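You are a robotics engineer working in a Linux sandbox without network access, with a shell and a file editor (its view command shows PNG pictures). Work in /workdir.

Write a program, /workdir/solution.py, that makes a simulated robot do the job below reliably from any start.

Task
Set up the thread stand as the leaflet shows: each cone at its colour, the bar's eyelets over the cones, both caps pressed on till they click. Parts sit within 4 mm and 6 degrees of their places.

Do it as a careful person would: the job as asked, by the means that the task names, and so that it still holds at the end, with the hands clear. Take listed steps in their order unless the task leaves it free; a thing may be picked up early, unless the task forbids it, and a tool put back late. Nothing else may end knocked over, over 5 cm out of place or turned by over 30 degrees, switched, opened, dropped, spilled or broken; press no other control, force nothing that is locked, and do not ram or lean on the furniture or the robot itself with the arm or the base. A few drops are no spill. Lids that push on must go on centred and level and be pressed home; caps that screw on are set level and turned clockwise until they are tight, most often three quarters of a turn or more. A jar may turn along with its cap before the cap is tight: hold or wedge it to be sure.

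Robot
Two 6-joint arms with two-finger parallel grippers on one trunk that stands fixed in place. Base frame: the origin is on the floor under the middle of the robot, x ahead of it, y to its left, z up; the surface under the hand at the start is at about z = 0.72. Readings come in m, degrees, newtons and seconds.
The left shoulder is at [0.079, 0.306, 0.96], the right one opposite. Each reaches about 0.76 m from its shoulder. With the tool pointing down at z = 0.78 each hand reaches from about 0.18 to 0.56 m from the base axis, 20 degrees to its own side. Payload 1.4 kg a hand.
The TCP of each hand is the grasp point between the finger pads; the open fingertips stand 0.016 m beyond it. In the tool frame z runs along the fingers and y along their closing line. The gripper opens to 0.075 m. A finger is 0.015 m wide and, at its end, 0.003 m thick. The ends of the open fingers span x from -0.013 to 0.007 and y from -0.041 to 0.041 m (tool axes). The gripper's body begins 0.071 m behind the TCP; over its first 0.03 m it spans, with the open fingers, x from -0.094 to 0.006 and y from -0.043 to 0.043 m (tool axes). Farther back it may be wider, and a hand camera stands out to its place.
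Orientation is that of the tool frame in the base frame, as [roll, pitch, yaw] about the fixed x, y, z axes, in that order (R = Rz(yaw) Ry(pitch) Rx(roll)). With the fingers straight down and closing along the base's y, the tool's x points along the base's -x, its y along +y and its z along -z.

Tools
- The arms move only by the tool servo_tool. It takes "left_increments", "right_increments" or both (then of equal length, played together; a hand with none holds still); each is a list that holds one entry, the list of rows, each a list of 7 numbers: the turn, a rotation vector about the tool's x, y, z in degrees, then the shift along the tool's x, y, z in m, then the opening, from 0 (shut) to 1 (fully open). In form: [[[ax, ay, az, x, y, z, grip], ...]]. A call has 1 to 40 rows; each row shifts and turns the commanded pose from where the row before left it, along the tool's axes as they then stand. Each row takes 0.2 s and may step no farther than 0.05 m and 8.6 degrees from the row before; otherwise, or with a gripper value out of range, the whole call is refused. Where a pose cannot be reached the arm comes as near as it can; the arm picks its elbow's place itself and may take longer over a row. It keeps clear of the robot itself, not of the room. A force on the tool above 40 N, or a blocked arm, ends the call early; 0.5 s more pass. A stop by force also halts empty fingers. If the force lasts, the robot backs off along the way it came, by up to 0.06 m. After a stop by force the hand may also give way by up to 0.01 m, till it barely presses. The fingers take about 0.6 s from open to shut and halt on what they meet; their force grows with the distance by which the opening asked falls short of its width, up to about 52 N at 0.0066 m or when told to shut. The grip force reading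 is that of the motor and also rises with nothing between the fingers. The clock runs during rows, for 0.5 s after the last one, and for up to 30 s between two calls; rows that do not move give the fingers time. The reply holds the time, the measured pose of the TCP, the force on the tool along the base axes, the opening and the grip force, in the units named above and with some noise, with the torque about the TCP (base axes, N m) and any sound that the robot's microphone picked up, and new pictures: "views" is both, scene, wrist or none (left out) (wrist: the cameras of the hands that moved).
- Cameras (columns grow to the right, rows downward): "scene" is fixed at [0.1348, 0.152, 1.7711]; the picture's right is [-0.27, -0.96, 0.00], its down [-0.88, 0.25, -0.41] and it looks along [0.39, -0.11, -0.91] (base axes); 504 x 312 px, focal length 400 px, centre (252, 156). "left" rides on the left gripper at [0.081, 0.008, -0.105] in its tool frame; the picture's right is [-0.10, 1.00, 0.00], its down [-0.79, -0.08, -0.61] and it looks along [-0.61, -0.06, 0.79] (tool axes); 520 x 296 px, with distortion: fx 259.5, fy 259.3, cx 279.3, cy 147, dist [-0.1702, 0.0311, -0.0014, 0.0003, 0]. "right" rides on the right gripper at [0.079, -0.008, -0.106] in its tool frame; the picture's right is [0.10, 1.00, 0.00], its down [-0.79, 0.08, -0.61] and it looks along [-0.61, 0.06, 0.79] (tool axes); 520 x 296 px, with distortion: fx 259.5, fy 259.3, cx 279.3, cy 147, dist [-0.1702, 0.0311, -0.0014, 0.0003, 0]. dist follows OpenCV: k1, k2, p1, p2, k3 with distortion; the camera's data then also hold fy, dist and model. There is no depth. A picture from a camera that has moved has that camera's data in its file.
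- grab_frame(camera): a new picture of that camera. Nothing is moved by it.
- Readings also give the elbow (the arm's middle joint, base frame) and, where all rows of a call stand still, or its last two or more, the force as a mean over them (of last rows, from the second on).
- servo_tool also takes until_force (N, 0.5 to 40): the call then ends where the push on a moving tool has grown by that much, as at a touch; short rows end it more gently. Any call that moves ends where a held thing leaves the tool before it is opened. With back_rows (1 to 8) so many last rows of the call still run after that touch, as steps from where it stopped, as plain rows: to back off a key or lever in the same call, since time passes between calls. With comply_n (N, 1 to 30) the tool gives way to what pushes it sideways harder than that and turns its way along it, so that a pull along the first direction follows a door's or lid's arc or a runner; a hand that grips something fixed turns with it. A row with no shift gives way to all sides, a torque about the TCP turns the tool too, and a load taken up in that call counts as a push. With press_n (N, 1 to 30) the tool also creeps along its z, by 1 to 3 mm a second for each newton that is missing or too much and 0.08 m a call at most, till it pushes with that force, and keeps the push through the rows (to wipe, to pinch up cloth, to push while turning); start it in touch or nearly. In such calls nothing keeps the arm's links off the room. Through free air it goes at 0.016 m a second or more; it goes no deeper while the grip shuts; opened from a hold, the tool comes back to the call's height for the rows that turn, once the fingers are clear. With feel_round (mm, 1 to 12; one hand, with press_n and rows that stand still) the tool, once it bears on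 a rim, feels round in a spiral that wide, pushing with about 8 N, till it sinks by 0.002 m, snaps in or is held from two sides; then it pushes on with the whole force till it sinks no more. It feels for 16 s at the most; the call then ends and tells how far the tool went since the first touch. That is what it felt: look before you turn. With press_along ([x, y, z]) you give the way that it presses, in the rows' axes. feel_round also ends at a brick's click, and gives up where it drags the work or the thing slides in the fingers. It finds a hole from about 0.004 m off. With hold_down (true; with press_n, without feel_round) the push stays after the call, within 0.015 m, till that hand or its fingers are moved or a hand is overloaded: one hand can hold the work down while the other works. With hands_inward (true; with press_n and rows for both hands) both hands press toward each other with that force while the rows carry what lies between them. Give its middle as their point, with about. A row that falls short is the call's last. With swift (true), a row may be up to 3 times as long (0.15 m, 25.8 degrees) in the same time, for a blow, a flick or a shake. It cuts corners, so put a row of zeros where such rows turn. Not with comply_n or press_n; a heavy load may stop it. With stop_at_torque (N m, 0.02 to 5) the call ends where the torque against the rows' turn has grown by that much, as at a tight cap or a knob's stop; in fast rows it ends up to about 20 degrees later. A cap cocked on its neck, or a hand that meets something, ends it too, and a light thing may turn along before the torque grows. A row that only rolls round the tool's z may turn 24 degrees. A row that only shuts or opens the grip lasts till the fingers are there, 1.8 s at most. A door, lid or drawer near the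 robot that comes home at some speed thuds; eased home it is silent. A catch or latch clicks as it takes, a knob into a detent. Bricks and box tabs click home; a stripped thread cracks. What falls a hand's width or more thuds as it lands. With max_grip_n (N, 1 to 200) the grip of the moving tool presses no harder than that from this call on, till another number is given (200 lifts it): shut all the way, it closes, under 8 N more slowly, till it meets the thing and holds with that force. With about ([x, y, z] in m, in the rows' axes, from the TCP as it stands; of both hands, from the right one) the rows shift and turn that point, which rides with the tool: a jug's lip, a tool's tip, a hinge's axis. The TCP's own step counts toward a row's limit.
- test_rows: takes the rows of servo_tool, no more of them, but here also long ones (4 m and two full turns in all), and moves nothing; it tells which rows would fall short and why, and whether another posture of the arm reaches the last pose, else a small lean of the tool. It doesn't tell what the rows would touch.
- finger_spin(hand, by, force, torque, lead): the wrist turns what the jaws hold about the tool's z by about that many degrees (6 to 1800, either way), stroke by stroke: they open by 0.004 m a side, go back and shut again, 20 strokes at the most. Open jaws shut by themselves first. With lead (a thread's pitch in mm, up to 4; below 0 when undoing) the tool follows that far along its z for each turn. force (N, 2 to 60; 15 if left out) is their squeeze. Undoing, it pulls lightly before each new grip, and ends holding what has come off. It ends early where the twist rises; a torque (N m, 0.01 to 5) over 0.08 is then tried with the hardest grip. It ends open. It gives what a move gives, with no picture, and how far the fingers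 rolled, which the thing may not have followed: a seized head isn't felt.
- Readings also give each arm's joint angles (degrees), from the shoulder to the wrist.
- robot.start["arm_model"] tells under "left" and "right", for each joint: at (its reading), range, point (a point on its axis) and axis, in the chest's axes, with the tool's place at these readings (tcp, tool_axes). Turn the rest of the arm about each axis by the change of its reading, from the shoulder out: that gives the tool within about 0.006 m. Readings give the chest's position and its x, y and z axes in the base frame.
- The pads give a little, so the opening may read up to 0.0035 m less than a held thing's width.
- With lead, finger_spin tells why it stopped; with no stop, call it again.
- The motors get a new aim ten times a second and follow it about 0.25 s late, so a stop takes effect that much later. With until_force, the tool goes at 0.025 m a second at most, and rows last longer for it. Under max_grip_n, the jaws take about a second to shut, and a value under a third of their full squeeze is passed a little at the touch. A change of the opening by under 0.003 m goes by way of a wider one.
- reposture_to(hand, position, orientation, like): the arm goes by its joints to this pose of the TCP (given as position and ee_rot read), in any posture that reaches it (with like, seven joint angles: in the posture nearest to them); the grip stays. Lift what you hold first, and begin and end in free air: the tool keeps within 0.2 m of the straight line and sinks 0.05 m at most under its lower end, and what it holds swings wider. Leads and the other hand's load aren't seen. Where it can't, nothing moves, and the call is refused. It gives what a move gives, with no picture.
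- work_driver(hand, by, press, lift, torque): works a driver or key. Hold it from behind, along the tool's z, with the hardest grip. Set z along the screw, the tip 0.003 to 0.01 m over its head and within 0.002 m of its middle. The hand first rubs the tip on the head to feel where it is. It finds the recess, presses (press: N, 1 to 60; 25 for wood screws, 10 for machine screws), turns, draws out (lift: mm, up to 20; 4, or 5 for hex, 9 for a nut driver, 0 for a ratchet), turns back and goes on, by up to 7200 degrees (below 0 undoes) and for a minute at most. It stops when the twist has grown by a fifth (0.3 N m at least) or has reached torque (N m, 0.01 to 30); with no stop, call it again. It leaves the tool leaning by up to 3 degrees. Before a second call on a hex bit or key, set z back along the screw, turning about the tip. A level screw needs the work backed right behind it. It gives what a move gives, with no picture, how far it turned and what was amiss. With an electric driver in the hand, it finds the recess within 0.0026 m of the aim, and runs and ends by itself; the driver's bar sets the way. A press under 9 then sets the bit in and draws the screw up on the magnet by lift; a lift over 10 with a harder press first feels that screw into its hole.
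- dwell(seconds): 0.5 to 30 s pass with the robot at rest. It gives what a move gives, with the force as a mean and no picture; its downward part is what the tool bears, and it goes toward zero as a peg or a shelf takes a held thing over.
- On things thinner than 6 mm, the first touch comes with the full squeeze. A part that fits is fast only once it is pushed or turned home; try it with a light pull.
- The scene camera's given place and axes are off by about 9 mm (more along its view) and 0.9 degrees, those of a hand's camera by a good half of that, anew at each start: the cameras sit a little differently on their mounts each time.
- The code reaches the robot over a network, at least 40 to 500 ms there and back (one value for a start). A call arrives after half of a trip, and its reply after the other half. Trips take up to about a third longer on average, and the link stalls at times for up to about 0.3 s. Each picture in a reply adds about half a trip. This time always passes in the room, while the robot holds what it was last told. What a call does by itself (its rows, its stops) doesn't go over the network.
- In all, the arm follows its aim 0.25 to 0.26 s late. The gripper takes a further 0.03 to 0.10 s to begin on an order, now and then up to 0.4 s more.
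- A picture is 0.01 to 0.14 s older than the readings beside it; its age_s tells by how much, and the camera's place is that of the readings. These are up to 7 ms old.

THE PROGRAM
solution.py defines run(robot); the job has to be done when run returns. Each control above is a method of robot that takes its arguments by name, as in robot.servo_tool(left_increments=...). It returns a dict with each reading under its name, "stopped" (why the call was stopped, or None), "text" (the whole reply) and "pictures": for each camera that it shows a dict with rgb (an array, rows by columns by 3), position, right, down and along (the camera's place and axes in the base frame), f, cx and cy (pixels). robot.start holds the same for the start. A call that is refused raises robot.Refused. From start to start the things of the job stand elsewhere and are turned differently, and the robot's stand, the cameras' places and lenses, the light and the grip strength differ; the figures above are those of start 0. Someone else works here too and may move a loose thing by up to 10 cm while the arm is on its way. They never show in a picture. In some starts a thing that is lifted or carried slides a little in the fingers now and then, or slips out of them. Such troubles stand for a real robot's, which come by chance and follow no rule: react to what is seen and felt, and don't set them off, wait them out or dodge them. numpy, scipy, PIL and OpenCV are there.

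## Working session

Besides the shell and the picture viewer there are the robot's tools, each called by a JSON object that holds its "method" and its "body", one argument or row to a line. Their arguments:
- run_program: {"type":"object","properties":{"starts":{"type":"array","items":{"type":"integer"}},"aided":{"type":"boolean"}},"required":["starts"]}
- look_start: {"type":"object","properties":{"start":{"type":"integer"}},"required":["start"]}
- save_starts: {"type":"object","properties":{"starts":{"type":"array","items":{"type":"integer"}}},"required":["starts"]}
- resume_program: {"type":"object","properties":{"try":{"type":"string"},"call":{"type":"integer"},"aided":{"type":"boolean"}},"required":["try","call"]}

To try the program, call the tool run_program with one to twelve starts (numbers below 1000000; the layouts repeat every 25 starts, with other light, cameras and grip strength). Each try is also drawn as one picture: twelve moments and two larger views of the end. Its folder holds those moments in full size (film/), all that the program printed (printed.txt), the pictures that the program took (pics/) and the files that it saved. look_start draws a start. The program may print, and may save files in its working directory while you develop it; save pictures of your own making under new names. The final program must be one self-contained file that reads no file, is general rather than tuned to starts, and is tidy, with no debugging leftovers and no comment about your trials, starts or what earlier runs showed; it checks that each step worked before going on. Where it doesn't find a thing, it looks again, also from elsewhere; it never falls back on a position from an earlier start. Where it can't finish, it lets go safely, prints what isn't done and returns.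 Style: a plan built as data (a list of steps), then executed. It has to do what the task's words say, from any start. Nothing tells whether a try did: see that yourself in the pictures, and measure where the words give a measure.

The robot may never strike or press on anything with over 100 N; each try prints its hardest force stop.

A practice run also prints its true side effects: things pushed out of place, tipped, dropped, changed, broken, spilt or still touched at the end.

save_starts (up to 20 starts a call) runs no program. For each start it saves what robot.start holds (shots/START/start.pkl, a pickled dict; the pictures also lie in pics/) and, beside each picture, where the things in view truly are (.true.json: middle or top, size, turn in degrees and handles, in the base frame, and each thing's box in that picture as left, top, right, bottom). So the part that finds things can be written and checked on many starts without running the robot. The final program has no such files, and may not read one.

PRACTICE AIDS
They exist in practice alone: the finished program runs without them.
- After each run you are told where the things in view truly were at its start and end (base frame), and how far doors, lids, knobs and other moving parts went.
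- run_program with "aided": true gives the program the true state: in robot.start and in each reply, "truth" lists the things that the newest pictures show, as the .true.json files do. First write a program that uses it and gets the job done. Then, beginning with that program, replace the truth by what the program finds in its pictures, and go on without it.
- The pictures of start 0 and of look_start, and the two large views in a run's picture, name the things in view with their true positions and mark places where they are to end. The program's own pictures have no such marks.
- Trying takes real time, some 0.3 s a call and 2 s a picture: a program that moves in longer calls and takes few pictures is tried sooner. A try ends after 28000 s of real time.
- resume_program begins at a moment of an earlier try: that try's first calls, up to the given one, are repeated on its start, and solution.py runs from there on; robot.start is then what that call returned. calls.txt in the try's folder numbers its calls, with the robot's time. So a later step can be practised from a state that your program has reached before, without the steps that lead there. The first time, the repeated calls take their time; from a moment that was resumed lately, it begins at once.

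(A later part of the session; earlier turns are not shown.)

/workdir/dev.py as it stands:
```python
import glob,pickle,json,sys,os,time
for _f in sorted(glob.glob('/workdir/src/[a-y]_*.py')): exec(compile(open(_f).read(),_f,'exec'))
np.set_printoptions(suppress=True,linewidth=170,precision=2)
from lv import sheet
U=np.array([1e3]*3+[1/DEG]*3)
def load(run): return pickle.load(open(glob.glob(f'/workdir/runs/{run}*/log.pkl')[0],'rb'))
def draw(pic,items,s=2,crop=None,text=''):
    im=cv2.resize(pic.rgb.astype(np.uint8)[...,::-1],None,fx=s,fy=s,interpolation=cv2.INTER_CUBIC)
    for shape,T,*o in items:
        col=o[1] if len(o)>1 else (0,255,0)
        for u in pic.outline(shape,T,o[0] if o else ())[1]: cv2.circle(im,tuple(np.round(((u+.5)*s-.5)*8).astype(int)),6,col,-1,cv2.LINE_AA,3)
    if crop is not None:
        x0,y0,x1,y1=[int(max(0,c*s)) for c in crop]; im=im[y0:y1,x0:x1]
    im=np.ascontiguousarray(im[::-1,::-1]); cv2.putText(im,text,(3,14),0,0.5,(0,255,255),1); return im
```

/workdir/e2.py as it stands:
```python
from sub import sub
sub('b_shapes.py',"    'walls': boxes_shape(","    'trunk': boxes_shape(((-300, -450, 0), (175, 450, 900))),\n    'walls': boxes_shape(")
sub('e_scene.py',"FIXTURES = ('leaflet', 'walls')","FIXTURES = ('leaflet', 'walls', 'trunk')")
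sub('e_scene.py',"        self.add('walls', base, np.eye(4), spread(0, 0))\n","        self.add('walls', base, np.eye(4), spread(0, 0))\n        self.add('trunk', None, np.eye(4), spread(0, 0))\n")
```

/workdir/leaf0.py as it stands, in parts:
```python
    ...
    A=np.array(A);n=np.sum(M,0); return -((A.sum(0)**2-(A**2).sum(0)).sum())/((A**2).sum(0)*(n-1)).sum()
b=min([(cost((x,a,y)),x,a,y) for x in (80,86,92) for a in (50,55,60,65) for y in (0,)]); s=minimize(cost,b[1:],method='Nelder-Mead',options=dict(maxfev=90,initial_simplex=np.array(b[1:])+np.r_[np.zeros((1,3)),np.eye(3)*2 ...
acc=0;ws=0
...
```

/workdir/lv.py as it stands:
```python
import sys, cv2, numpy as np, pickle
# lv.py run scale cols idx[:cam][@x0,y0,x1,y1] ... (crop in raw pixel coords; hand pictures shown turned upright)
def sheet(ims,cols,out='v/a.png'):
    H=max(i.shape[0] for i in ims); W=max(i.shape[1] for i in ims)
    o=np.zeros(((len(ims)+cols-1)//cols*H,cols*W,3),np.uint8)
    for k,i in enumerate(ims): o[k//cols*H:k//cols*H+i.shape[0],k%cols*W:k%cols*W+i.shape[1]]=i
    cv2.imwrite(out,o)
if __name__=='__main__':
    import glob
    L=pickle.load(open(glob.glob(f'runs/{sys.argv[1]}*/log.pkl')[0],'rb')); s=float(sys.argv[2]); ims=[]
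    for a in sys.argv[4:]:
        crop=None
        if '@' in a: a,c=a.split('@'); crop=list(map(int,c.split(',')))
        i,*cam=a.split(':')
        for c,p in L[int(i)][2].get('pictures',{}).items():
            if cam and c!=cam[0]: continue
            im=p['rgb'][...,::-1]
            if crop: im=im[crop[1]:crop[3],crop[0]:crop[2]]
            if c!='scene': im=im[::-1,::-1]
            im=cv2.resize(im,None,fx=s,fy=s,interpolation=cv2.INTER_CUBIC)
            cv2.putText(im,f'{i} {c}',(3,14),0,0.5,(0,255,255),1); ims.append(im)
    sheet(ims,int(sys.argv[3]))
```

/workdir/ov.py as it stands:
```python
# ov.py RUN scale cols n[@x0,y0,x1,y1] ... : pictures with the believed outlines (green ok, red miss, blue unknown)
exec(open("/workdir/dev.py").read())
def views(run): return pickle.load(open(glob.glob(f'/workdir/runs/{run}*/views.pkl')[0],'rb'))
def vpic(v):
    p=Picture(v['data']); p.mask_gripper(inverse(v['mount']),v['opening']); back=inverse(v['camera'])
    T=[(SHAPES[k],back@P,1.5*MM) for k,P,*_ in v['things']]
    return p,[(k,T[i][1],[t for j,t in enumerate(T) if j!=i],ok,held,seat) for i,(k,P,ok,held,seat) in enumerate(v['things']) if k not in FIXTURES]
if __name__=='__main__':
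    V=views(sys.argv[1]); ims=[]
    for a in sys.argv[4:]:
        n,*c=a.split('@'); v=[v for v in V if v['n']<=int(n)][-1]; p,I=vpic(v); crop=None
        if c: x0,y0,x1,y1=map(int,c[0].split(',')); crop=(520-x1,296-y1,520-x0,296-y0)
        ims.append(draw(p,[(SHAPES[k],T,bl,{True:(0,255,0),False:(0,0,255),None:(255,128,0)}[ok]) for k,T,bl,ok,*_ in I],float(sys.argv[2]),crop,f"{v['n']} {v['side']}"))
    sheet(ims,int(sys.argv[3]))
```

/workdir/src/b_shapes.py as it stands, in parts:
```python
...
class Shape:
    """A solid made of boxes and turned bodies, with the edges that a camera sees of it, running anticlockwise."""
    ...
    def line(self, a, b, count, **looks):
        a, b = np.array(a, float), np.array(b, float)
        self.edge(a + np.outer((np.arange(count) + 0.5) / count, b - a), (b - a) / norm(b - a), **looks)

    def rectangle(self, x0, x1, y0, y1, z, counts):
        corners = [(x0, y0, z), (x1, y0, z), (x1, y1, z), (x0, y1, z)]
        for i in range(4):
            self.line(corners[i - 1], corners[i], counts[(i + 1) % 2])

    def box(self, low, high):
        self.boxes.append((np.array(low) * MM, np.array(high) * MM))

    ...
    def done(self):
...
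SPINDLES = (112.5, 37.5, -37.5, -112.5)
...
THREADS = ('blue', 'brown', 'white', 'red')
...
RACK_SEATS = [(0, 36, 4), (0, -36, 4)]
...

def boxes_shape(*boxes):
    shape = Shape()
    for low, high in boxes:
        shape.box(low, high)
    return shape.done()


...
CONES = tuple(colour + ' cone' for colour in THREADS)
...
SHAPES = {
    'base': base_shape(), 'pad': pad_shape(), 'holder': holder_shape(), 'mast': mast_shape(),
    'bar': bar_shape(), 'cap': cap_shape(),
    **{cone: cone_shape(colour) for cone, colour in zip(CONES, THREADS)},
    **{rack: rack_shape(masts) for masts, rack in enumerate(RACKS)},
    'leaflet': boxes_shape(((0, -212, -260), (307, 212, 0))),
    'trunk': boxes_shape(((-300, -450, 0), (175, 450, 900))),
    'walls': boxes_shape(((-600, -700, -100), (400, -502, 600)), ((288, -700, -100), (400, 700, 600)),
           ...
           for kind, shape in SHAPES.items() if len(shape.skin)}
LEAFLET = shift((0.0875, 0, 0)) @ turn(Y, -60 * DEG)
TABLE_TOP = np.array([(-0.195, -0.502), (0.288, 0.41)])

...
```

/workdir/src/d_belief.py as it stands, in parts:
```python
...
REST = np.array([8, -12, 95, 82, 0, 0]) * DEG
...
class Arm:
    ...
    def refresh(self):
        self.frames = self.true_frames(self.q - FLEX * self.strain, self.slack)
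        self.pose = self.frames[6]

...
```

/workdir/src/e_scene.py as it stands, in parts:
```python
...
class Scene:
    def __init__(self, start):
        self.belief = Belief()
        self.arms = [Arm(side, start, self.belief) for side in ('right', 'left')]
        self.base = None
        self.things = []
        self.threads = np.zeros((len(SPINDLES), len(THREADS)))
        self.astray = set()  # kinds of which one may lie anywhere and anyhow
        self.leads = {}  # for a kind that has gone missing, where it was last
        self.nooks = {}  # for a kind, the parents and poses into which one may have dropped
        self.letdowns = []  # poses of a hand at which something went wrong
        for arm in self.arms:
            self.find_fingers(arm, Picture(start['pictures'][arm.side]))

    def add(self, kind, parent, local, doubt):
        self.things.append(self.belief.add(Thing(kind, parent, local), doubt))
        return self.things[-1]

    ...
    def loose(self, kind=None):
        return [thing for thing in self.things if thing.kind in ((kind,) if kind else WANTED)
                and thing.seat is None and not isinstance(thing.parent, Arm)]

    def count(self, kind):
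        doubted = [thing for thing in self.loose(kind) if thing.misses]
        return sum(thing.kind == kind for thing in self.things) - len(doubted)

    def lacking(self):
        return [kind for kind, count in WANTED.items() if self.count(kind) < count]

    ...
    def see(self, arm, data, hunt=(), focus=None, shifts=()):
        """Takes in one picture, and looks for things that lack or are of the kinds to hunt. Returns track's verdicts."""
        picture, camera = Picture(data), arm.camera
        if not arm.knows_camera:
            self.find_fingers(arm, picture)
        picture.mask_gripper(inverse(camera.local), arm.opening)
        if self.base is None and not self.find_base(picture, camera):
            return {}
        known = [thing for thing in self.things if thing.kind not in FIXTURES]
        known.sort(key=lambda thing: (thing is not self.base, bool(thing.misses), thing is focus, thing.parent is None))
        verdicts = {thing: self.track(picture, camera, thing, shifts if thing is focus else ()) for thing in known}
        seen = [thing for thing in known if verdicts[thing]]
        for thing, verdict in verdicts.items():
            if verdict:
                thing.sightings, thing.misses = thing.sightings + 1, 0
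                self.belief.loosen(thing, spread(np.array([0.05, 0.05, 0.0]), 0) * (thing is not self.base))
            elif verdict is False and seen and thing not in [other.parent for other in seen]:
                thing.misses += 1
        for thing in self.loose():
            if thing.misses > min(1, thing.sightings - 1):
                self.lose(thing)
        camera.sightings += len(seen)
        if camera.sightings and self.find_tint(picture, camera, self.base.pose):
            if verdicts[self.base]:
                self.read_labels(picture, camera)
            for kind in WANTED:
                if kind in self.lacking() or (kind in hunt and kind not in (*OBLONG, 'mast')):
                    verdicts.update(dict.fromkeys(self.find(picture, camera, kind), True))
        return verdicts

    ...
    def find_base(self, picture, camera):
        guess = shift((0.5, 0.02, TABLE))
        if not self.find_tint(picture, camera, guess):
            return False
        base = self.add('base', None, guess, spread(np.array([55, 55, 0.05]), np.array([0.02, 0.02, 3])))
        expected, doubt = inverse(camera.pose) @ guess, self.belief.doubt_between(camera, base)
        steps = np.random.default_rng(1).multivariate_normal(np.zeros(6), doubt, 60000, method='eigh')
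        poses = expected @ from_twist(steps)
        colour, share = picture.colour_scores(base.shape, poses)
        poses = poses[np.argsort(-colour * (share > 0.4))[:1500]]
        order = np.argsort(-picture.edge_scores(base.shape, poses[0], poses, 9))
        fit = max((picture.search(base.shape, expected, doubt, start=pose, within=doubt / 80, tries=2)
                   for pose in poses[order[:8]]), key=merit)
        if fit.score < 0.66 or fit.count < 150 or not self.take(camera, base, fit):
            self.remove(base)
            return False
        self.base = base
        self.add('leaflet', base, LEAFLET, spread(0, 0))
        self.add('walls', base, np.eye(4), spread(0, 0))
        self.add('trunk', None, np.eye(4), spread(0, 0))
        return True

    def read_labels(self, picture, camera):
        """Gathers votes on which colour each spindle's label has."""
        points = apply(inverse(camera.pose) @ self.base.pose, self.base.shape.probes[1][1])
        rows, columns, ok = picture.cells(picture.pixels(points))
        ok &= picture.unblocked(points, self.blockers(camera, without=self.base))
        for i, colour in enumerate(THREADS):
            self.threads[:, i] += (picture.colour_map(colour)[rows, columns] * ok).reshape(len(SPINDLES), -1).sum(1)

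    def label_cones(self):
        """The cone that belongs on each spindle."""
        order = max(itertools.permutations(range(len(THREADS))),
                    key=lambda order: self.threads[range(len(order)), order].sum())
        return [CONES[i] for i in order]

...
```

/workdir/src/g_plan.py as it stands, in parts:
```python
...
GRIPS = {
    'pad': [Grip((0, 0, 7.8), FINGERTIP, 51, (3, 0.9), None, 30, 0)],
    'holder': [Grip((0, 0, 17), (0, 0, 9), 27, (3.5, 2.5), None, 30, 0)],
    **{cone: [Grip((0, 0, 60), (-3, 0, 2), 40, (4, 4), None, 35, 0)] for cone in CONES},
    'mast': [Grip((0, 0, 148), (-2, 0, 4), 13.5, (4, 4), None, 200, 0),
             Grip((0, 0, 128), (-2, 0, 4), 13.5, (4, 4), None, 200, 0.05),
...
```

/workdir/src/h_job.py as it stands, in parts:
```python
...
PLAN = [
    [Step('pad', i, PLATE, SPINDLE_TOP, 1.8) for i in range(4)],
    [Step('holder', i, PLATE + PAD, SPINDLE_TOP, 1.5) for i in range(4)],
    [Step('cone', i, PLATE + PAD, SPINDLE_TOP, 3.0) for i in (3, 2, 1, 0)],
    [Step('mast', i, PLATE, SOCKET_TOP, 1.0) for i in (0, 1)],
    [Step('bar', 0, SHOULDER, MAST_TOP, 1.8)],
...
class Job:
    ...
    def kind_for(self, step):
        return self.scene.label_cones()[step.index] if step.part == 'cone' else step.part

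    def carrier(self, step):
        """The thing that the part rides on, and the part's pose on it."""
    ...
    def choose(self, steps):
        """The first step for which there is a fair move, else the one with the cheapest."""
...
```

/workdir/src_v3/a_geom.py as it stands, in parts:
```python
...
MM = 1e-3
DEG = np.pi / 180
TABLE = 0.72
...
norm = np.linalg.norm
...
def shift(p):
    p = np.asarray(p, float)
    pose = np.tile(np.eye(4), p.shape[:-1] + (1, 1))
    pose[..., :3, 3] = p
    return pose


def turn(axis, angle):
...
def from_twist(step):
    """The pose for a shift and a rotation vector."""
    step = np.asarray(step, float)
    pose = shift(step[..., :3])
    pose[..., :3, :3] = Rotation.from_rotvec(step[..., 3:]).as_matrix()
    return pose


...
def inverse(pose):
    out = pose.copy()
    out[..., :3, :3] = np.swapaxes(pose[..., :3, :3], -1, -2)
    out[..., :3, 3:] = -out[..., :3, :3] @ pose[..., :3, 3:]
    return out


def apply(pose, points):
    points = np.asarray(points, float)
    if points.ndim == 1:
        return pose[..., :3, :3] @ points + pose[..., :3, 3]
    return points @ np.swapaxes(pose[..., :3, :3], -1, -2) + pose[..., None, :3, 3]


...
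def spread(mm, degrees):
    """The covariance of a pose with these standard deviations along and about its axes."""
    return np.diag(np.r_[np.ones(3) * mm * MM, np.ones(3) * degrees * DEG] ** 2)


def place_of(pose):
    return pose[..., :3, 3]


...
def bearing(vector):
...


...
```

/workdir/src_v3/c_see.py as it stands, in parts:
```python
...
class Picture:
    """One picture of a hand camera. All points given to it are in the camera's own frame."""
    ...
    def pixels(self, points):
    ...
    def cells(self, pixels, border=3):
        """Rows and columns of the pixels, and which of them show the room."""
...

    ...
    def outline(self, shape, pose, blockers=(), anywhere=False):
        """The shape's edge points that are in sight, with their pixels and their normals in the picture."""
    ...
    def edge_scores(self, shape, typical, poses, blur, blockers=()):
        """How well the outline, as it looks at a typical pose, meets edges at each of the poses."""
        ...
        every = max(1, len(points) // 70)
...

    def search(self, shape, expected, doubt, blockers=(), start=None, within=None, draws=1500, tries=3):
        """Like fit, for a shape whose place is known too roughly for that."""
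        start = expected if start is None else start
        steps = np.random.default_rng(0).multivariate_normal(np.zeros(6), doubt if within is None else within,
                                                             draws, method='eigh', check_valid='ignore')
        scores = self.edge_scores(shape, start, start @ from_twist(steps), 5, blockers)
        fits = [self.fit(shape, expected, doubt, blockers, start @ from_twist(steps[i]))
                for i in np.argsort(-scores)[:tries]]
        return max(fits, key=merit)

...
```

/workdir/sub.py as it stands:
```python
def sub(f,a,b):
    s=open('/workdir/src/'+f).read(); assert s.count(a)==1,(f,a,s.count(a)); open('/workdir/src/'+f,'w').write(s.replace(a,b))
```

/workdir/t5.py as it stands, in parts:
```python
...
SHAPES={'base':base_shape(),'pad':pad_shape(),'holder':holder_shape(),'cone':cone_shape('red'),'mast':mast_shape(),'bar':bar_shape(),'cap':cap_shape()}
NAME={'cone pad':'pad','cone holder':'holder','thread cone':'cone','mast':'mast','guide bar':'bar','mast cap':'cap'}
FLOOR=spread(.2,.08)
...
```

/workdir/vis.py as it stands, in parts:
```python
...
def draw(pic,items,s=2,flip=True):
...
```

```bash
cd /workdir; cat > t23.py <<'EOF'
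exec(open("/workdir/ov.py").read().split("if __name__")[0])
def wire(v,s=2.2):
    p,I=vpic(v); back=inverse(v['camera']); base=[P for k,P,*_ in v['things'] if k=='base'][0]
    sh=Shape()
    for y in (-212,212):
        sh.line((87.5,y,0),(241,y,266),40); sh.line((87.5,y,0),(288,y,0),30)
    sh.line((87.5,-212,0),(87.5,212,0),40); sh.box((0,0,-50),(1,1,-49)); sh.done()
    return draw(p,[(SHAPES[k],T,bl) for k,T,bl,ok,*_ in I]+[(sh,back@base,(),(0,0,255))],s,None,f"{v['n']} {v['side']}")
if __name__=='__main__':
    V=views(sys.argv[1]); sheet([wire([v for v in V if v['n']<=int(n)][-1],float(sys.argv[2])) for n in sys.argv[4:]],int(sys.argv[3]))
EOF
python t23.py 019_start41 1.5 2 99 100 75 5; python - <<'EOF'
import pickle
L=pickle.load(open('/workdir/runs/019_start41/log.pkl','rb')); m=L[0][2]['arm_model']['right']; print(m['range'],m['at'])
EOF
```

```text
[[-148.0, 173.0], [-88.0, 118.0], [0.0, 0.0], [2.0, 175.0], [-88.0, 88.0], [2.0, 178.0], [-118.0, 118.0]] [10.36, 5.8, 0.0, 89.61, 84.04, 89.4, 10.21]Traceback (most recent call last):
  File "/workdir/t23.py", line 10, in <module>
    V=views(sys.argv[1]); sheet([wire([v for v in V if v['n']<=int(n)][-1],float(sys.argv[2])) for n in sys.argv[4:]],int(sys.argv[3]))
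                                      ~~~~~~~~~~~~~~~~~~~~~~~~~~~~~~~~^^^^
IndexError: list index out of range
```

View /workdir/v/a.png

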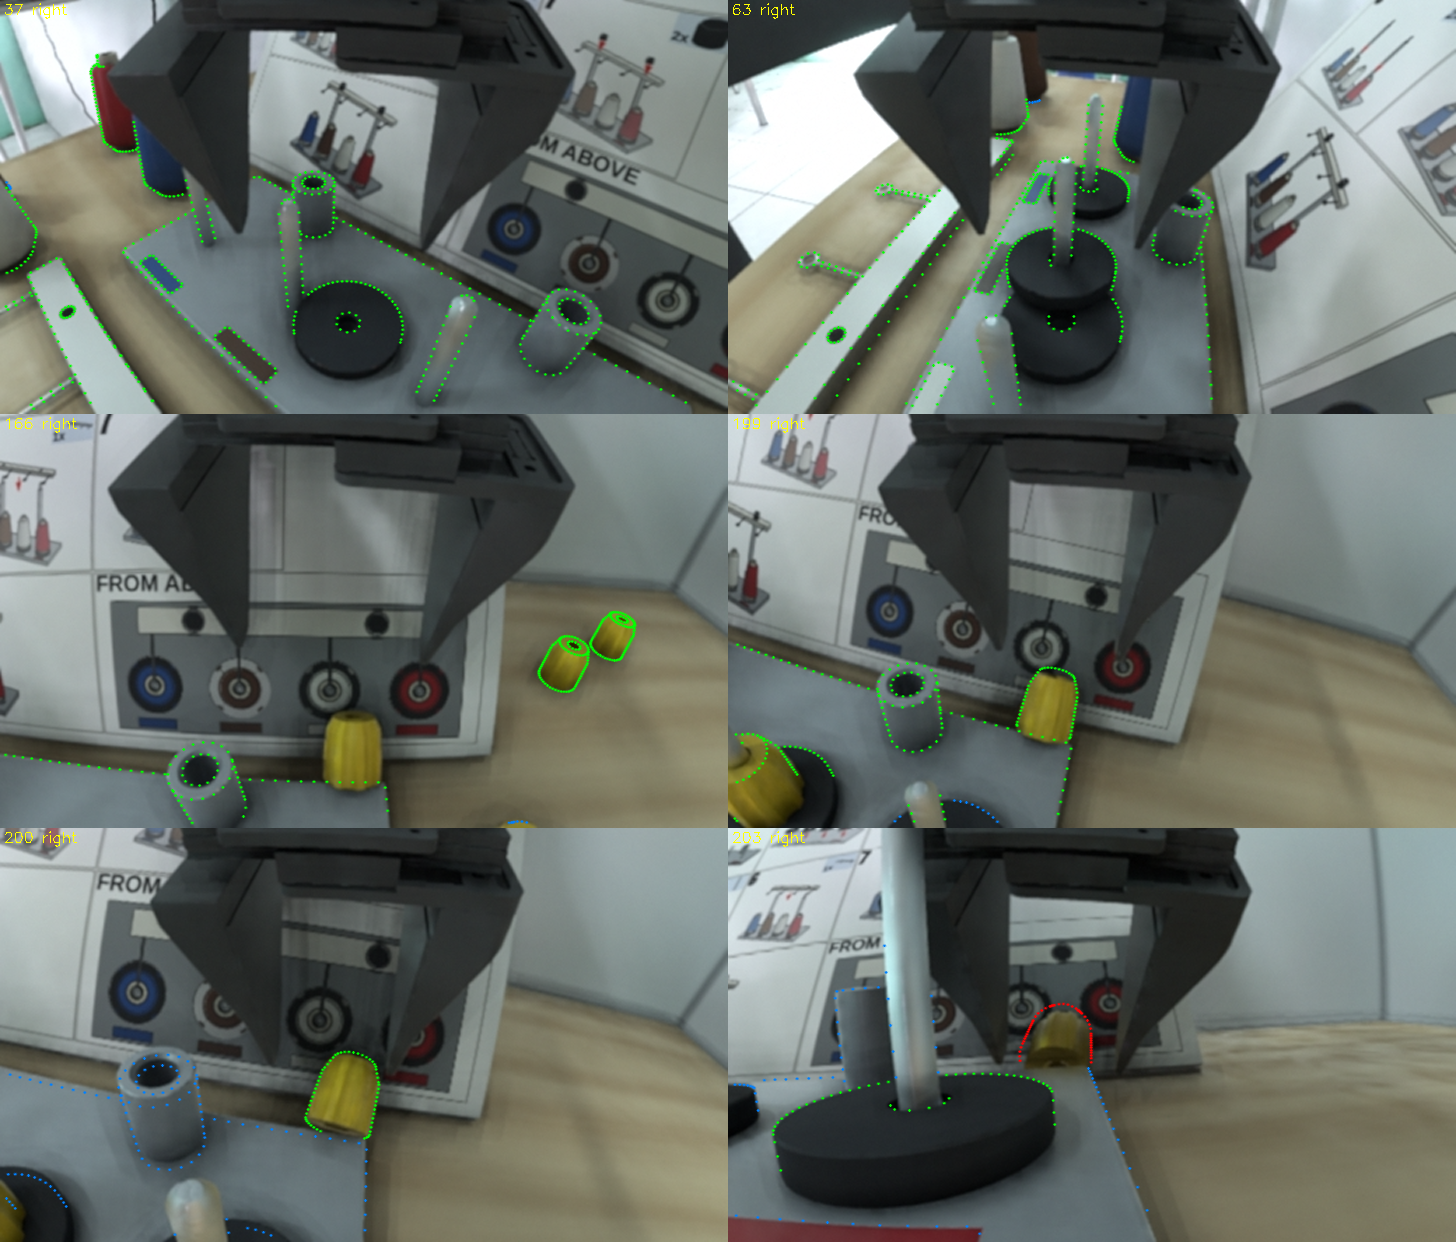

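```bash
cd /workdir; python t23.py 019_start41 1.5 2 99 100 75 13 12 14
```

```text
(no output)
```

View /workdir/v/a.png

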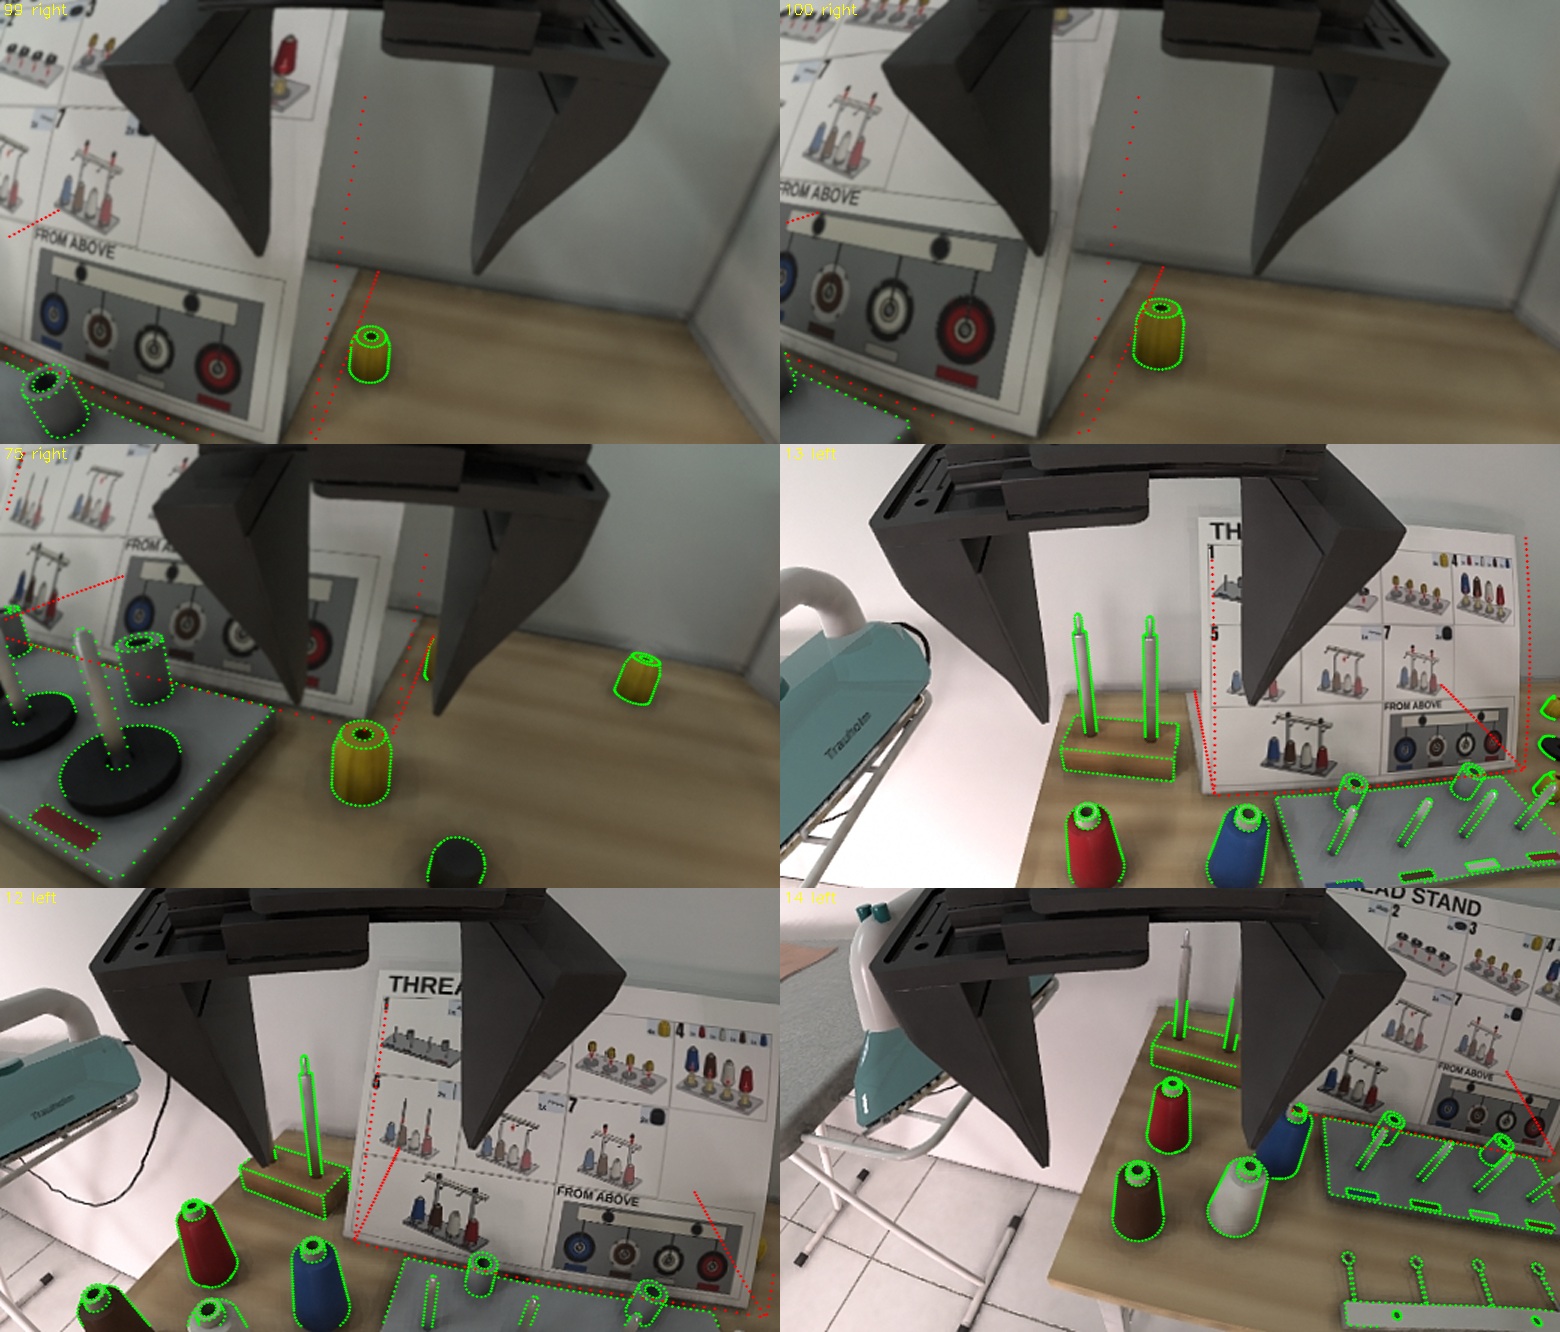

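```bash
cd /workdir; cat > t24.py <<'EOF'
exec(open("/workdir/ov.py").read().split("if __name__")[0])
from scipy.optimize import minimize
def edges_of(p):
    x0,yl,yr,tilt,length,yaw=p
    s=np.linspace(0.05,0.95,30)[:,None]; u=np.array([np.cos(tilt*DEG),0,np.sin(tilt*DEG)])
    A=np.array([0,yl,0.]); B=np.array([0,yr,0.])
    E=[A+s*length*u,B+s*length*u,A+s*(B-A),A+length*u+s*(B-A)]
    return [apply(shift((x0*MM,0,0))@turn(Z,yaw*DEG),e*MM) for e in E]
for d in sys.argv[1:]:
    V=[v for v in views(d) if v['n']<=60]; D=[]
    base=[P for k,P,*_ in V[-1]['things'] if k=='base'][0]
    for v in V[3::2]+V[4:10:2]:
        p,I=vpic(v); base=[P for k,P,*_ in v['things'] if k=='base'][0]
        g=cv2.GaussianBlur(p.rgb,(0,0),0.8); gx,gy=cv2.Sobel(g,cv2.CV_32F,1,0)/8,cv2.Sobel(g,cv2.CV_32F,0,1)/8
        D.append((p,inverse(v['camera'])@base,gx,gy))
    def score(par,which=range(4)):
        t=0; E=edges_of(par)
        for p,T,gx,gy in D:
            for i in which:
                c=apply(T,E[i]); u=p.pixels(c); ok=p.cells(u)[2]&(c[:,2]>0.03); tg=np.gradient(u,axis=0); n=tg[:,::-1]*(1,-1)/(norm(tg,axis=1,keepdims=True)+1e-9)
                m=u[None].astype(np.float32); a=cv2.remap(gx,m,None,1)[0]*n[:,:1]+cv2.remap(gy,m,None,1)[0]*n[:,1:]
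                t+=(np.minimum(norm(a,axis=1),8)*ok).sum()
        return t
    par=np.array([87.5,212,-212,60,297,0.])
    # sides: width held near 420
    best=max((score(par+[dx,dy-w,dy+w,0,0,0],(0,1)),dx,dy,w) for dy in np.arange(-40,41,1.5) for w in (0,2) for dx in (-4,0,4))
    par=par+[best[1],best[2]-best[3],best[2]+best[3],0,0,0]
    r=minimize(lambda q:-score(q),par,method='Nelder-Mead',options=dict(initial_simplex=np.r_[par[None],par+np.diag([3,1,1,1,4,0.5])],maxfev=400))
    print(d,place_of(base),r.x,'centre %.1f width %.1f'%((r.x[1]+r.x[2])/2,r.x[1]-r.x[2]),round(-r.fun))
EOF
python t24.py 019_start41 019_start34 019_start29 019_start31 019_start35 019_start36 019_start37 019_start40 017_start30 017_start32 017_start33 017_start44 018_start1 016_start38 016_start27
```

```text
019_start41 [0.5  0.02 0.72] [  90.76  225.35 -194.44   61.38  290.03    0.27] centre 15.5 width 419.8 4472
019_start34 [0.55 0.06 0.72] [  86.88  222.58 -197.23   59.78  278.15   -0.59] centre 12.7 width 419.8 5408
019_start29 [0.51 0.02 0.72] [  93.4   211.4  -209.82   61.57  273.97   -0.41] centre 0.8 width 421.2 4185
019_start31 [ 0.51 -0.03  0.72] [  95.28  209.62 -210.36   60.48  302.74   -1.05] centre -0.4 width 420.0 4010
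019_start35 [0.46 0.01 0.72] [  95.42  210.14 -210.16   61.92  299.93   -0.54] centre -0.0 width 420.3 3761
019_start36 [0.49 0.01 0.72] [  94.2   209.88 -209.73   60.86  285.83   -0.45] centre 0.1 width 419.6 3826
019_start37 [0.5  0.02 0.72] [  92.16  210.44 -209.31   61.54  291.41   -0.25] centre 0.6 width 419.8 3858
019_start40 [0.5  0.02 0.72] [  88.    210.15 -209.59   60.37  302.77   -0.45] centre 0.3 width 419.7 4017
017_start30 [0.45 0.01 0.72] [  93.65  209.1  -210.24   60.54  302.35   -0.3 ] centre -0.6 width 419.3 3664
017_start32 [0.5  0.02 0.72] [  95.59  210.24 -209.65   60.14  302.92   -1.12] centre 0.3 width 419.9 3515
017_start33 [ 0.45 -0.03  0.72] [  95.31  212.2  -213.37   61.81  272.3     0.58] centre -0.6 width 425.6 4041
017_start44 [ 0.55 -0.03  0.72] [  93.17  209.95 -210.76   61.41  273.78    0.18] centre -0.4 width 420.7 4410
018_start1 [ 0.46 -0.03  0.72] [  92.26  210.1  -209.3    61.43  293.07    0.16] centre 0.4 width 419.4 3857
016_start38 [0.54 0.07 0.72] [  86.58  210.8  -209.98   59.66  304.12   -0.26] centre 0.4 width 420.8 4006
016_start27 [0.52 0.02 0.72] [  85.53  209.71 -208.67   59.42  305.95   -0.23] centre 0.5 width 418.4 3744
```

```bash
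cd /workdir; ls shots | tr '\n' ' '; ls shots/16 shots/16/pics; python -c "
import json; d=json.load(open('shots/16/pics/000_scene.true.json')); print(json.dumps(d)[:700])"; cat tab.py | head -30; cat t18.py | head -30
```

```text
0 1 10 11 12 13 14 15 16 17 18 19 2 20 21 22 23 24 3 4 5 6 7 8 9 shots/16:
pics
start.pkl

shots/16/pics:
000_left.json
000_left.png
000_left.true.json
000_right.json
000_right.png
000_right.true.json
000_scene.json
000_scene.png
000_scene.true.json
{"time_s": 0.0, "things": [{"name": "cone pad", "centre": [0.456, -0.275, 0.724], "size": [0.052, 0.049, 0.008], "yaw": -51.0, "tilt": 0, "foot_top_z": [0.72, 0.728], "box": [317, 131, 332, 142]}, {"name": "cone holder", "centre": [0.554, -0.187, 0.735], "size": [0.028, 0.028, 0.03], "yaw": -115.0, "tilt": 0, "foot_top_z": [0.72, 0.75], "box": [284, 126, 292, 136]}, {"name": "thread cone", "centre": [0.5, 0.228, 0.767], "size": [0.051, 0.048, 0.094], "yaw": 176.0, "tilt": 0, "foot_top_z": [0.72, 0.814], "box": [196, 191, 212, 208]}, {"name": "cone pad", "centre": [0.621, -0.281, 0.724], "size": [0.052, 0.049, 0.008], "yaw": -41.0, "tilt": 0, "foot_top_z": [0.72, 0.728], "box": [287, 106, 301
import json,pickle,glob,numpy as np
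for s in range(25):
    th={}
    for f in glob.glob(f'shots/{s}/pics/*.true.json'):
        for t in json.load(open(f))['things']:
            th[(t['name'],tuple(t['centre']))]=t
    d=pickle.load(open(f'shots/{s}/start.pkl','rb'))
    print('==',s,'L',d['left_position'],'R',d['right_position'],'cam',d['pictures']['scene']['position'],d['pictures']['scene']['f'], d['chest position'])
    names=sorted(set(k[0] for k in th))
    for n in names:
        print('  ',n,[ (t['centre'][0],t['centre'][1])+((t['yaw'],) if n in('guide bar','mast') else ()) for k,t in th.items() if k[0]==n], set((tuple(t['size']),t['foot_top_z'][0]) for k,t in th.items() if k[0]==n) if s<2 or n=='guide bar' else '')
__name__='x'; exec(open("t12.py").read())
for run in sys.argv[1:]:
    J=surveyed(run); S=J.scene
    for stage in PLAN[:4]:
        for step in stage:
            t=(S.loose(J.kind_for(step)) or [S.add(J.kind_for(step),None,np.eye(4),spread(0,0))])[0]; t.parent,t.local=J.carrier(step); t.seat=step; J.seated[step.part,step.index]=t
    step=PLAN[4][0]; bar=S.loose('bar')[0]; print(run,place_of(S.base.pose),place_of(bar.pose),heading(bar.pose)/DEG)
    for arm in S.arms:
        for y,az in [(0,90),(0,-90),(-56,90),(56,-90),(-94,90),(94,-90),(-15,90),(15,-90)]:
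            g=Grip((0,y,8.5),FINGERTIP,22,(3,1.5),az,200,0); H=hold_for(g,TILTS); hc=hold_costs('bar',g)
            a=rate_seat(S,arm,g,H,J.seat(step),entry(step),[bar])[0]; b=rate_holds(S,arm,g,H,bar.pose[None],0.03,[bar],gape(g))[0][0]
            if np.isfinite(a+hc).any(): print('  ',arm.side,y,az,'seat',TILTS[np.isfinite(a+hc)][[0,-1]]/DEG,'%.2f'%a.min(),'pick',TILTS[np.isfinite(b)][[0,-1]]/DEG if np.isfinite(b).any() else None,'total %.2f'%(a+b+hc).min())
```

```bash
cd /workdir; cat > t25.py <<'EOF'
exec(open("/workdir/dev.py").read())
import itertools
out={}
for s in range(25):
    d=pickle.load(open(f'shots/{s}/start.pkl','rb')); sc={}
    for cam in ('scene','left','right'):
        P=d['pictures'][cam]; p=Picture(P); C=shift(P['position']); C[:3,:3]=np.c_[P['right'],P['down'],P['along']]
        if cam!='scene': continue
        # correct the scene camera by the true boxes
        th=json.load(open(f'shots/{s}/pics/000_scene.true.json'))['things']
        from scipy.optimize import least_squares
        th=[t for t in th if t['name'] in('cone pad','cone holder','thread cone','mast cap')]
        X3=np.array([t['centre'] for t in th]); u=np.array([[(t['box'][0]+t['box'][2])/2-.5,(t['box'][1]+t['box'][3])/2-.5] for t in th])
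        r=least_squares(lambda x:np.r_[(p.pixels(apply(inverse(C@from_twist(x)),X3))-u).ravel(),x/np.r_[[.009]*3,[.015]*3]],np.zeros(6)); C=C@from_twist(r.x)
        lf=Shape(); lf.rectangle(0,297,-210,210,0,(40,40)); lf.box((0,0,-9),(1,1,-8)); lf.done()
        for x,y in itertools.product((.457,.507,.557),(-.03,.02,.07)):
            B=inverse(C)@shift((x,y,TABLE)); 
            sc[x,y]=p.edge_scores(SHAPES['base'],B,B[None],3)[0]+p.edge_scores(lf,B@LEAFLET,(B@LEAFLET)[None],3)[0]
    o=sorted(sc,key=lambda k:-sc[k]); out[s]=o[0]
    bar=[t for t in json.load(open(f'shots/{s}/pics/000_scene.true.json'))['things'] if t['name']=='guide bar']
    print(s,o[0],'%.2f %.2f'%(sc[o[0]],sc[o[1]]),bar and np.array(bar[0]['centre'][:2])-o[0],end=' | ')
pickle.dump(out,open('bases.pkl','wb'))
EOF
python t25.py
```

```text
Traceback (most recent call last):
  File "/workdir/t25.py", line 13, in <module>
    X3=np.array([t['centre'] for t in th]); u=np.array([[(t['box'][0]+t['box'][2])/2-.5,(t['box'][1]+t['box'][3])/2-.5] for t in th])
                                                          ~^^^^^^^
KeyError: 'box'
```

```bash
cd /workdir; sed -i "s/th=\[t for t in th if t\['name'\] in(/th=[t for t in th if 'box' in t and t['name'] in(/" t25.py; python t25.py
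```

```text
0 (0.507, 0.02) 0.92 0.32 [-0.12  0.08] | 1 (0.457, -0.03) 0.87 0.23 [-0.11  0.05] | 2 (0.507, 0.02) 0.68 0.17 [-0.13 -0.01] | 3 (0.457, 0.02) 0.69 0.24 [-0.12 -0.01] | 4 (0.507, 0.02) 0.30 0.13 [-0.11 -0.03] | 5 (0.457, 0.02) 0.69 0.48 [-0.11  0.  ] | 6 (0.507, -0.03) 0.78 0.20 [-0.13 -0.01] | 7 (0.507, 0.02) 0.71 0.33 [-0.12  0.02] | 8 (0.457, -0.03) 0.88 0.24 [-0.12 -0.09] | 9 (0.557, 0.07) 0.75 0.23 [-0.11  0.  ] | 10 (0.457, 0.02) 0.77 0.46 [-0.11  0.02] | 11 (0.507, 0.02) 0.94 0.36 [-0.11 -0.03] | 12 (0.507, 0.02) 0.86 0.31 [-0.12 -0.01] | 13 (0.557, 0.07) 0.87 0.13 [-0.12 -0.04] | 14 (0.507, 0.07) 0.93 0.27 [-0.11 -0.02] | 15 (0.507, 0.02) 0.85 0.38 [-0.11 -0.  ] | 16 (0.507, 0.02) 0.30 0.27 [-0.13  0.02] | 17 (0.507, 0.02) 0.70 0.30 [-0.11  0.02] | 18 (0.507, 0.02) 0.43 0.23 [-0.12  0.02] | 19 (0.557, -0.03) 0.85 0.26 [-0.13  0.04] | 20 (0.507, 0.02) 0.91 0.31 [-0.11  0.01] | 21 (0.507, 0.02) 0.81 0.39 [-0.13  0.01] | 22 (0.457, 0.02) 0.76 0.23 [-0.11  0.  ] | 23 (0.457, 0.02) 0.75 0.47 [-0.12 -0.01] | 24 (0.507, -0.03) 0.65 0.35 [-0.11 -0.01] | 
```

```bash
cd /workdir; cat > e3.py <<'EOF'
from sub import sub
sub('b_shapes.py',"    'leaflet': boxes_shape(((0, -212, -260), (307, 212, 0))),\n","    'leaflet': leaflet_shape(),\n")
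sub('b_shapes.py',"def boxes_shape(",'''def leaflet_shape():
    """The leaning card, and the space under it that no hand gets into."""
    shape = Shape()
    shape.box((0, -211, -8), (305, 211, 0))
    shape.box((0, -150, -260), (305, 150, 0))
    for y in (-210, 210):
        shape.line((15, y, 0), (285, y, 0), 34)
    return shape.done()


def boxes_shape(''')
sub('b_shapes.py',"LEAFLET = shift((0.0875, 0, 0)) @ turn(Y, -60 * DEG)\n","LEAFLET_PLACES = shift([(0.089, y * MM, 0) for y in range(-50, 51)]) @ turn(Y, -60 * DEG)\n")
sub('e_scene.py',"        self.add('leaflet', base, LEAFLET, spread(0, 0))\n","        self.leaflet = self.add('leaflet', base, LEAFLET_PLACES[len(LEAFLET_PLACES) // 2], spread(0, 0))\n")
sub('e_scene.py',"        self.base = None\n","        self.base = self.leaflet = None\n")
sub('e_scene.py',"        self.threads = np.zeros((len(SPINDLES), len(THREADS)))\n","        self.threads = np.zeros((len(SPINDLES), len(THREADS)))\n        self.leaflet_votes = np.zeros(len(LEAFLET_PLACES))\n")
sub('e_scene.py',"""                self.read_labels(picture, camera)
""","""                self.read_labels(picture, camera)
                self.place_leaflet(picture, camera)
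""")
sub('e_scene.py',"    def label_cones(self):",'''    def place_leaflet(self, picture, camera):
        """Gathers votes on where the leaflet's two sides are."""
        back, blockers = inverse(camera.pose), self.blockers(camera, without=self.leaflet)
        poses = back @ self.base.pose @ LEAFLET_PLACES
        self.leaflet_votes += picture.step_scores(self.leaflet.shape, back @ self.leaflet.pose, poses, blockers)
        self.leaflet.local = LEAFLET_PLACES[self.leaflet_votes.argmax()]

    def label_cones(self):''')
sub('c_see.py',"    def search(self, shape",'''    def step_scores(self, shape, typical, poses, blockers):
        """Like edge_scores, for an outline between two plain areas; thin printed lines don't count."""
        points, _, normals = self.outline(shape, typical, blockers)
        pixels, logs = self.pixels(apply(poses, points)), np.log(cv2.medianBlur(self.rgb, 5) + 6)
        sides = [self.cells(pixels + side * normals) for side in (-2, 2)]
        steps = norm(logs[sides[0][:2]] - logs[sides[1][:2]], axis=-1) * sides[0][2] * sides[1][2]
        return np.sqrt(np.minimum(steps, 0.4)).sum(-1)

    def search(self, shape''')
EOF
python e3.py; cat > t26.py <<'EOF'
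exec(open("/workdir/ov.py").read().split("if __name__")[0])
for d in sys.argv[1:]:
    V=[v for v in views(d) if v['n']<=60]; votes=np.zeros(101); out=[]
    for v in V:
        if not [1 for k,P,ok,*_ in v['things'] if k=='base' and ok]: continue
        p,I=vpic(v); base=[P for k,P,*_ in v['things'] if k=='base'][0]; back=inverse(v['camera'])
        bl=[(SHAPES[k],back@P,1.5*MM) for k,P,*_ in v['things'] if k!='leaflet']
        poses=back@base@LEAFLET_PLACES; votes+=p.step_scores(SHAPES['leaflet'],poses[votes.argmax() if votes.any() else 50],poses,bl); out.append((v['n'],votes.argmax()-50))
    k=votes.argmax(); far=np.abs(np.arange(101)-k)>6
    print(d,[int(b) for a,b in out if a<=15],out[-1][1],'peak %.0f rival %.0f at %d median %.0f'%(votes[k],votes[far].max(),np.where(far,votes,0).argmax()-50,np.median(votes)))
EOF
python t26.py 019_start41 019_start34 019_start29 019_start31 019_start35 019_start36 019_start37 019_start40 017_start30 017_start32 017_start33 017_start44 018_start1 016_start38 016_start27
```

```text
019_start41 [-50, 14, 14, 16, 17, 17, 17, 17, 17, 17] 16 peak 249 rival 154 at 35 median 81
019_start34 [-50, 7, 8, 10, 9, 9, 9, 9, 10, 10] 11 peak 433 rival 219 at 30 median 137
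019_start29 [-50, -2, -2, 1, 1, 1, 1, 0, 0, 0] 0 peak 200 rival 105 at -7 median 72
019_start31 [-2, -1, -1, -1, 0, 0, 0, 0, -1, -1] 0 peak 270 rival 153 at 18 median 106
019_start35 [-2, -1, -1, -1, -1, -1, -1, -1, -1, -1] -1 peak 210 rival 123 at 18 median 95
019_start36 [-50, 0, 0, 1, 1, 1, 1, 1, 1, 1] 0 peak 197 rival 120 at 18 median 72
019_start37 [-50, -2, -2, 1, 0, 0, 1, 0, 0, 0] 0 peak 186 rival 106 at 18 median 79
019_start40 [-2, -2, -2, -2, -2, -2, 0, 0, 0, 0] 0 peak 241 rival 147 at 19 median 118
017_start30 [-1, -1, -1, 1, 1, 1, 1, 1] 0 peak 150 rival 95 at 19 median 63
017_start32 [-2, -2, -2, -2, -1, -1, 1, 1, 1, 1] 0 peak 180 rival 107 at 18 median 77
017_start33 [-3, -2, -1, -1, -1, -1, -1, -1, -1, -1] 0 peak 251 rival 156 at 18 median 112
017_start44 [-2, -1, -1, -1, 1, 1, 1, 0, 0, 0] 0 peak 282 rival 152 at 18 median 109
018_start1 [0, 1, 1, 1, 1, 1, 1, 1, 1] 1 peak 191 rival 108 at 22 median 75
016_start38 [-50, -3, -3, -1, -1, -1, -1, -1, -1, -1] -1 peak 237 rival 117 at 20 median 93
016_start27 [-2, -2, -2, -1, -1, -1, 1, -1, -1, -1] 0 peak 221 rival 138 at 18 median 95
```

```bash
cd /workdir; python - <<'EOF'
from sub import sub
sub('e_scene.py',"self.leaflet_votes = np.zeros(len(LEAFLET_PLACES))","self.leaflet_votes = -100 * np.abs(place_of(LEAFLET_PLACES)[:, Y])")
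s=open('t25.py').read()
s=s.replace("B@LEAFLET,(B@LEAFLET)[None]","B@LEAFLET_PLACES[50],(B@LEAFLET_PLACES[50])[None]").replace("out[s]=o[0]","B=inverse(C)@shift((*o[0],TABLE)); k=p.step_scores(SHAPES['leaflet'],B@LEAFLET_PLACES[50],B@LEAFLET_PLACES,()).argmax()-50; out[s]=(*o[0],k)")
s=s.replace("print(s,o[0],'%.2f %.2f'%(sc[o[0]],sc[o[1]]),bar and np.array(bar[0]['centre'][:2])-o[0],end=' | ')","print(s,k,end=' | ')")
open('t25.py','w').write(s)
EOF
python t25.py; cat > syn.py <<'EOF'
exec(open("/workdir/t12.py").read().split("if __name__")[0])
BASES=pickle.load(open('/workdir/bases.pkl','rb'))
LEAF={9:12,16:16}
def synth(s,seed=0):
    d=pickle.load(open(f'/workdir/shots/{s}/start.pkl','rb')); ff=Scene.find_fingers; Scene.find_fingers=lambda *a:None
    J=Job(type('R',(),{'start':d})); Scene.find_fingers=ff; S=J.scene; rng=np.random.default_rng(seed*100+s); th={}
    for a in S.arms:
        if seed: a.errors[:6]=rng.normal(0,2*DEG,6)
        a.q=REST*(np.sign(a.root[1,3]),1,1,1,1,1); a.refresh()
    for f in glob.glob(f'/workdir/shots/{s}/pics/*.true.json'):
        for t in json.load(open(f))['things']: th[(t['name'],tuple(t['centre']))]=t
    z=spread(0,0); S.base=S.add('base',None,shift((*BASES[s][:2],TABLE)),z)
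    S.leaflet=S.add('leaflet',S.base,LEAFLET_PLACES[50+LEAF.get(s,0)],z); S.add('walls',S.base,np.eye(4),z); S.add('trunk',None,np.eye(4),z); S.threads=np.eye(4)
    cones=list(CONES); masts=[]
    for (n,c),t in th.items():
        P=shift((*c[:2],TABLE)); k={'cone pad':'pad','cone holder':'holder','mast cap':'cap'}.get(n)
        if n=='thread cone': k=cones.pop(0)
        if n=='guide bar': k='bar'; P=P@turn(Z,(t['yaw']+90)*DEG)@shift((0.0255,0,0))
        if n=='mast': masts.append(np.array(c[:2]))
        if k: S.add(k,None,P,z).sightings=5
    if len(masts)==2:
        r=S.add('rack',None,shift((*(masts[0]+masts[1])/2,TABLE))@turn(Z,bearing(masts[0]-masts[1])-np.pi/2),z)
        for seat in RACK_SEATS: S.add('mast',r,shift(np.array(seat)*MM),z).sightings=5
    return J
def plan_brief(J,limit=0.8):
    S=J.scene; out=[]
    for stage in PLAN:
        n=0
        while steps:=[s for s in stage if (s.part,s.index) not in J.seated]:
            n+=1; have=[s for s in steps if S.loose(J.kind_for(s))]
            m,step=J.choose(have) if have else (None,steps[0])
            if m is None or m.thing is None or n>9:
                if have: out.append(f'FAIL {step.part} {[apply(inverse(S.base.pose),place_of(t.pose))[:2]/MM for t in S.loose(J.kind_for(step))]}')
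                direct=True; t=(S.loose(J.kind_for(step)) or [S.add(J.kind_for(step),None,np.eye(4),spread(0,0))])[0]
            else:
                direct=m.spot is None; t=m.thing
                if m.cost>limit or not direct: out.append(f"{step.part}{step.index}{'' if direct else 'R'} c{m.cost:.2f}"+(f" g{GRIPS[t.kind].index(m.grip)}" if m.grip in GRIPS[t.kind] else ' drag'))
            if direct: t.parent,t.local=J.carrier(step); t.seat=step; J.seated[step.part,step.index]=t
            else: t.parent,t.local=None,m.spot
    return '; '.join(out)
if __name__=='__main__':
    for s in (map(int,sys.argv[2:]) if sys.argv[2:] else range(25)):
        J=synth(s,int(sys.argv[1])); print(s,J.scene.lacking(),plan_brief(J),flush=True)
EOF
(OMP_NUM_THREADS=1 python syn.py 0 > /tmp/s0.txt & OMP_NUM_THREADS=1 python syn.py 1 > /tmp/s1.txt; wait); echo; cat /tmp/s0.txt; cat /tmp/s1.txt
```

```text
0 -9 | 1 15 | 2 -3 | 3 -11 | 4 7 | 5 11 | 6 12 | 7 -4 | 8 19 | 9 20 | 10 -10 | 11 13 | 12 10 | 13 10 | 14 50 | 15 -22 | 16 18 | 17 8 | 18 -1 | 19 -3 | 20 -14 | 21 -5 | 22 1 | 23 5 | 24 17 | 
0 ['cap'] cap0 c0.87 g0
1 ['cap'] 
2 ['cap'] cap0 c0.84 g0
3 ['cap'] 
4 ['cap'] 
5 ['cap'] 
6 ['cap'] 
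7 ['cap'] 
8 ['cap'] 
9 ['cap'] FAIL holder [array([ 233., -424.])]
10 ['cap'] 
11 ['cap'] 
12 ['cap'] 
13 ['cap'] holder3 c2.12 g0; bar0R c0.95 g0
14 ['cap'] 
15 ['cap'] bar0R c0.95 g0
16 ['cap'] bar0R c0.95 g0; cap0 c0.81 g0
17 ['cap'] 
18 ['cap'] 
19 ['cap'] pad3 c1.25 g0; bar0R c1.01 g0
20 ['cap'] 
21 ['cap'] 
22 ['cap'] 
23 ['cap'] 
24 ['cap'] bar0R c0.93 g1
0 ['cap'] cap0 c0.97 g0
1 ['cap'] 
2 ['cap'] cap0 c0.85 g0
3 ['cap'] 
4 ['cap'] 
5 ['cap'] 
6 ['cap'] 
7 ['cap'] 
8 ['cap'] 
9 ['cap'] FAIL holder [array([ 233., -424.])]
10 ['cap'] 
11 ['cap'] 
12 ['cap'] 
13 ['cap'] holder3 c2.17 g0; bar0R c0.98 g0
14 ['cap'] 
15 ['cap'] bar0R c0.95 g0
16 ['cap'] bar0R c0.96 g0; cap0 c0.90 g0
17 ['cap'] 
18 ['cap'] 
19 ['cap'] pad3 c1.21 g0; bar0R c1.01 g0
20 ['cap'] 
21 ['cap'] 
22 ['cap'] 
23 ['cap'] 
24 ['cap'] bar0R c0.93 g1
```

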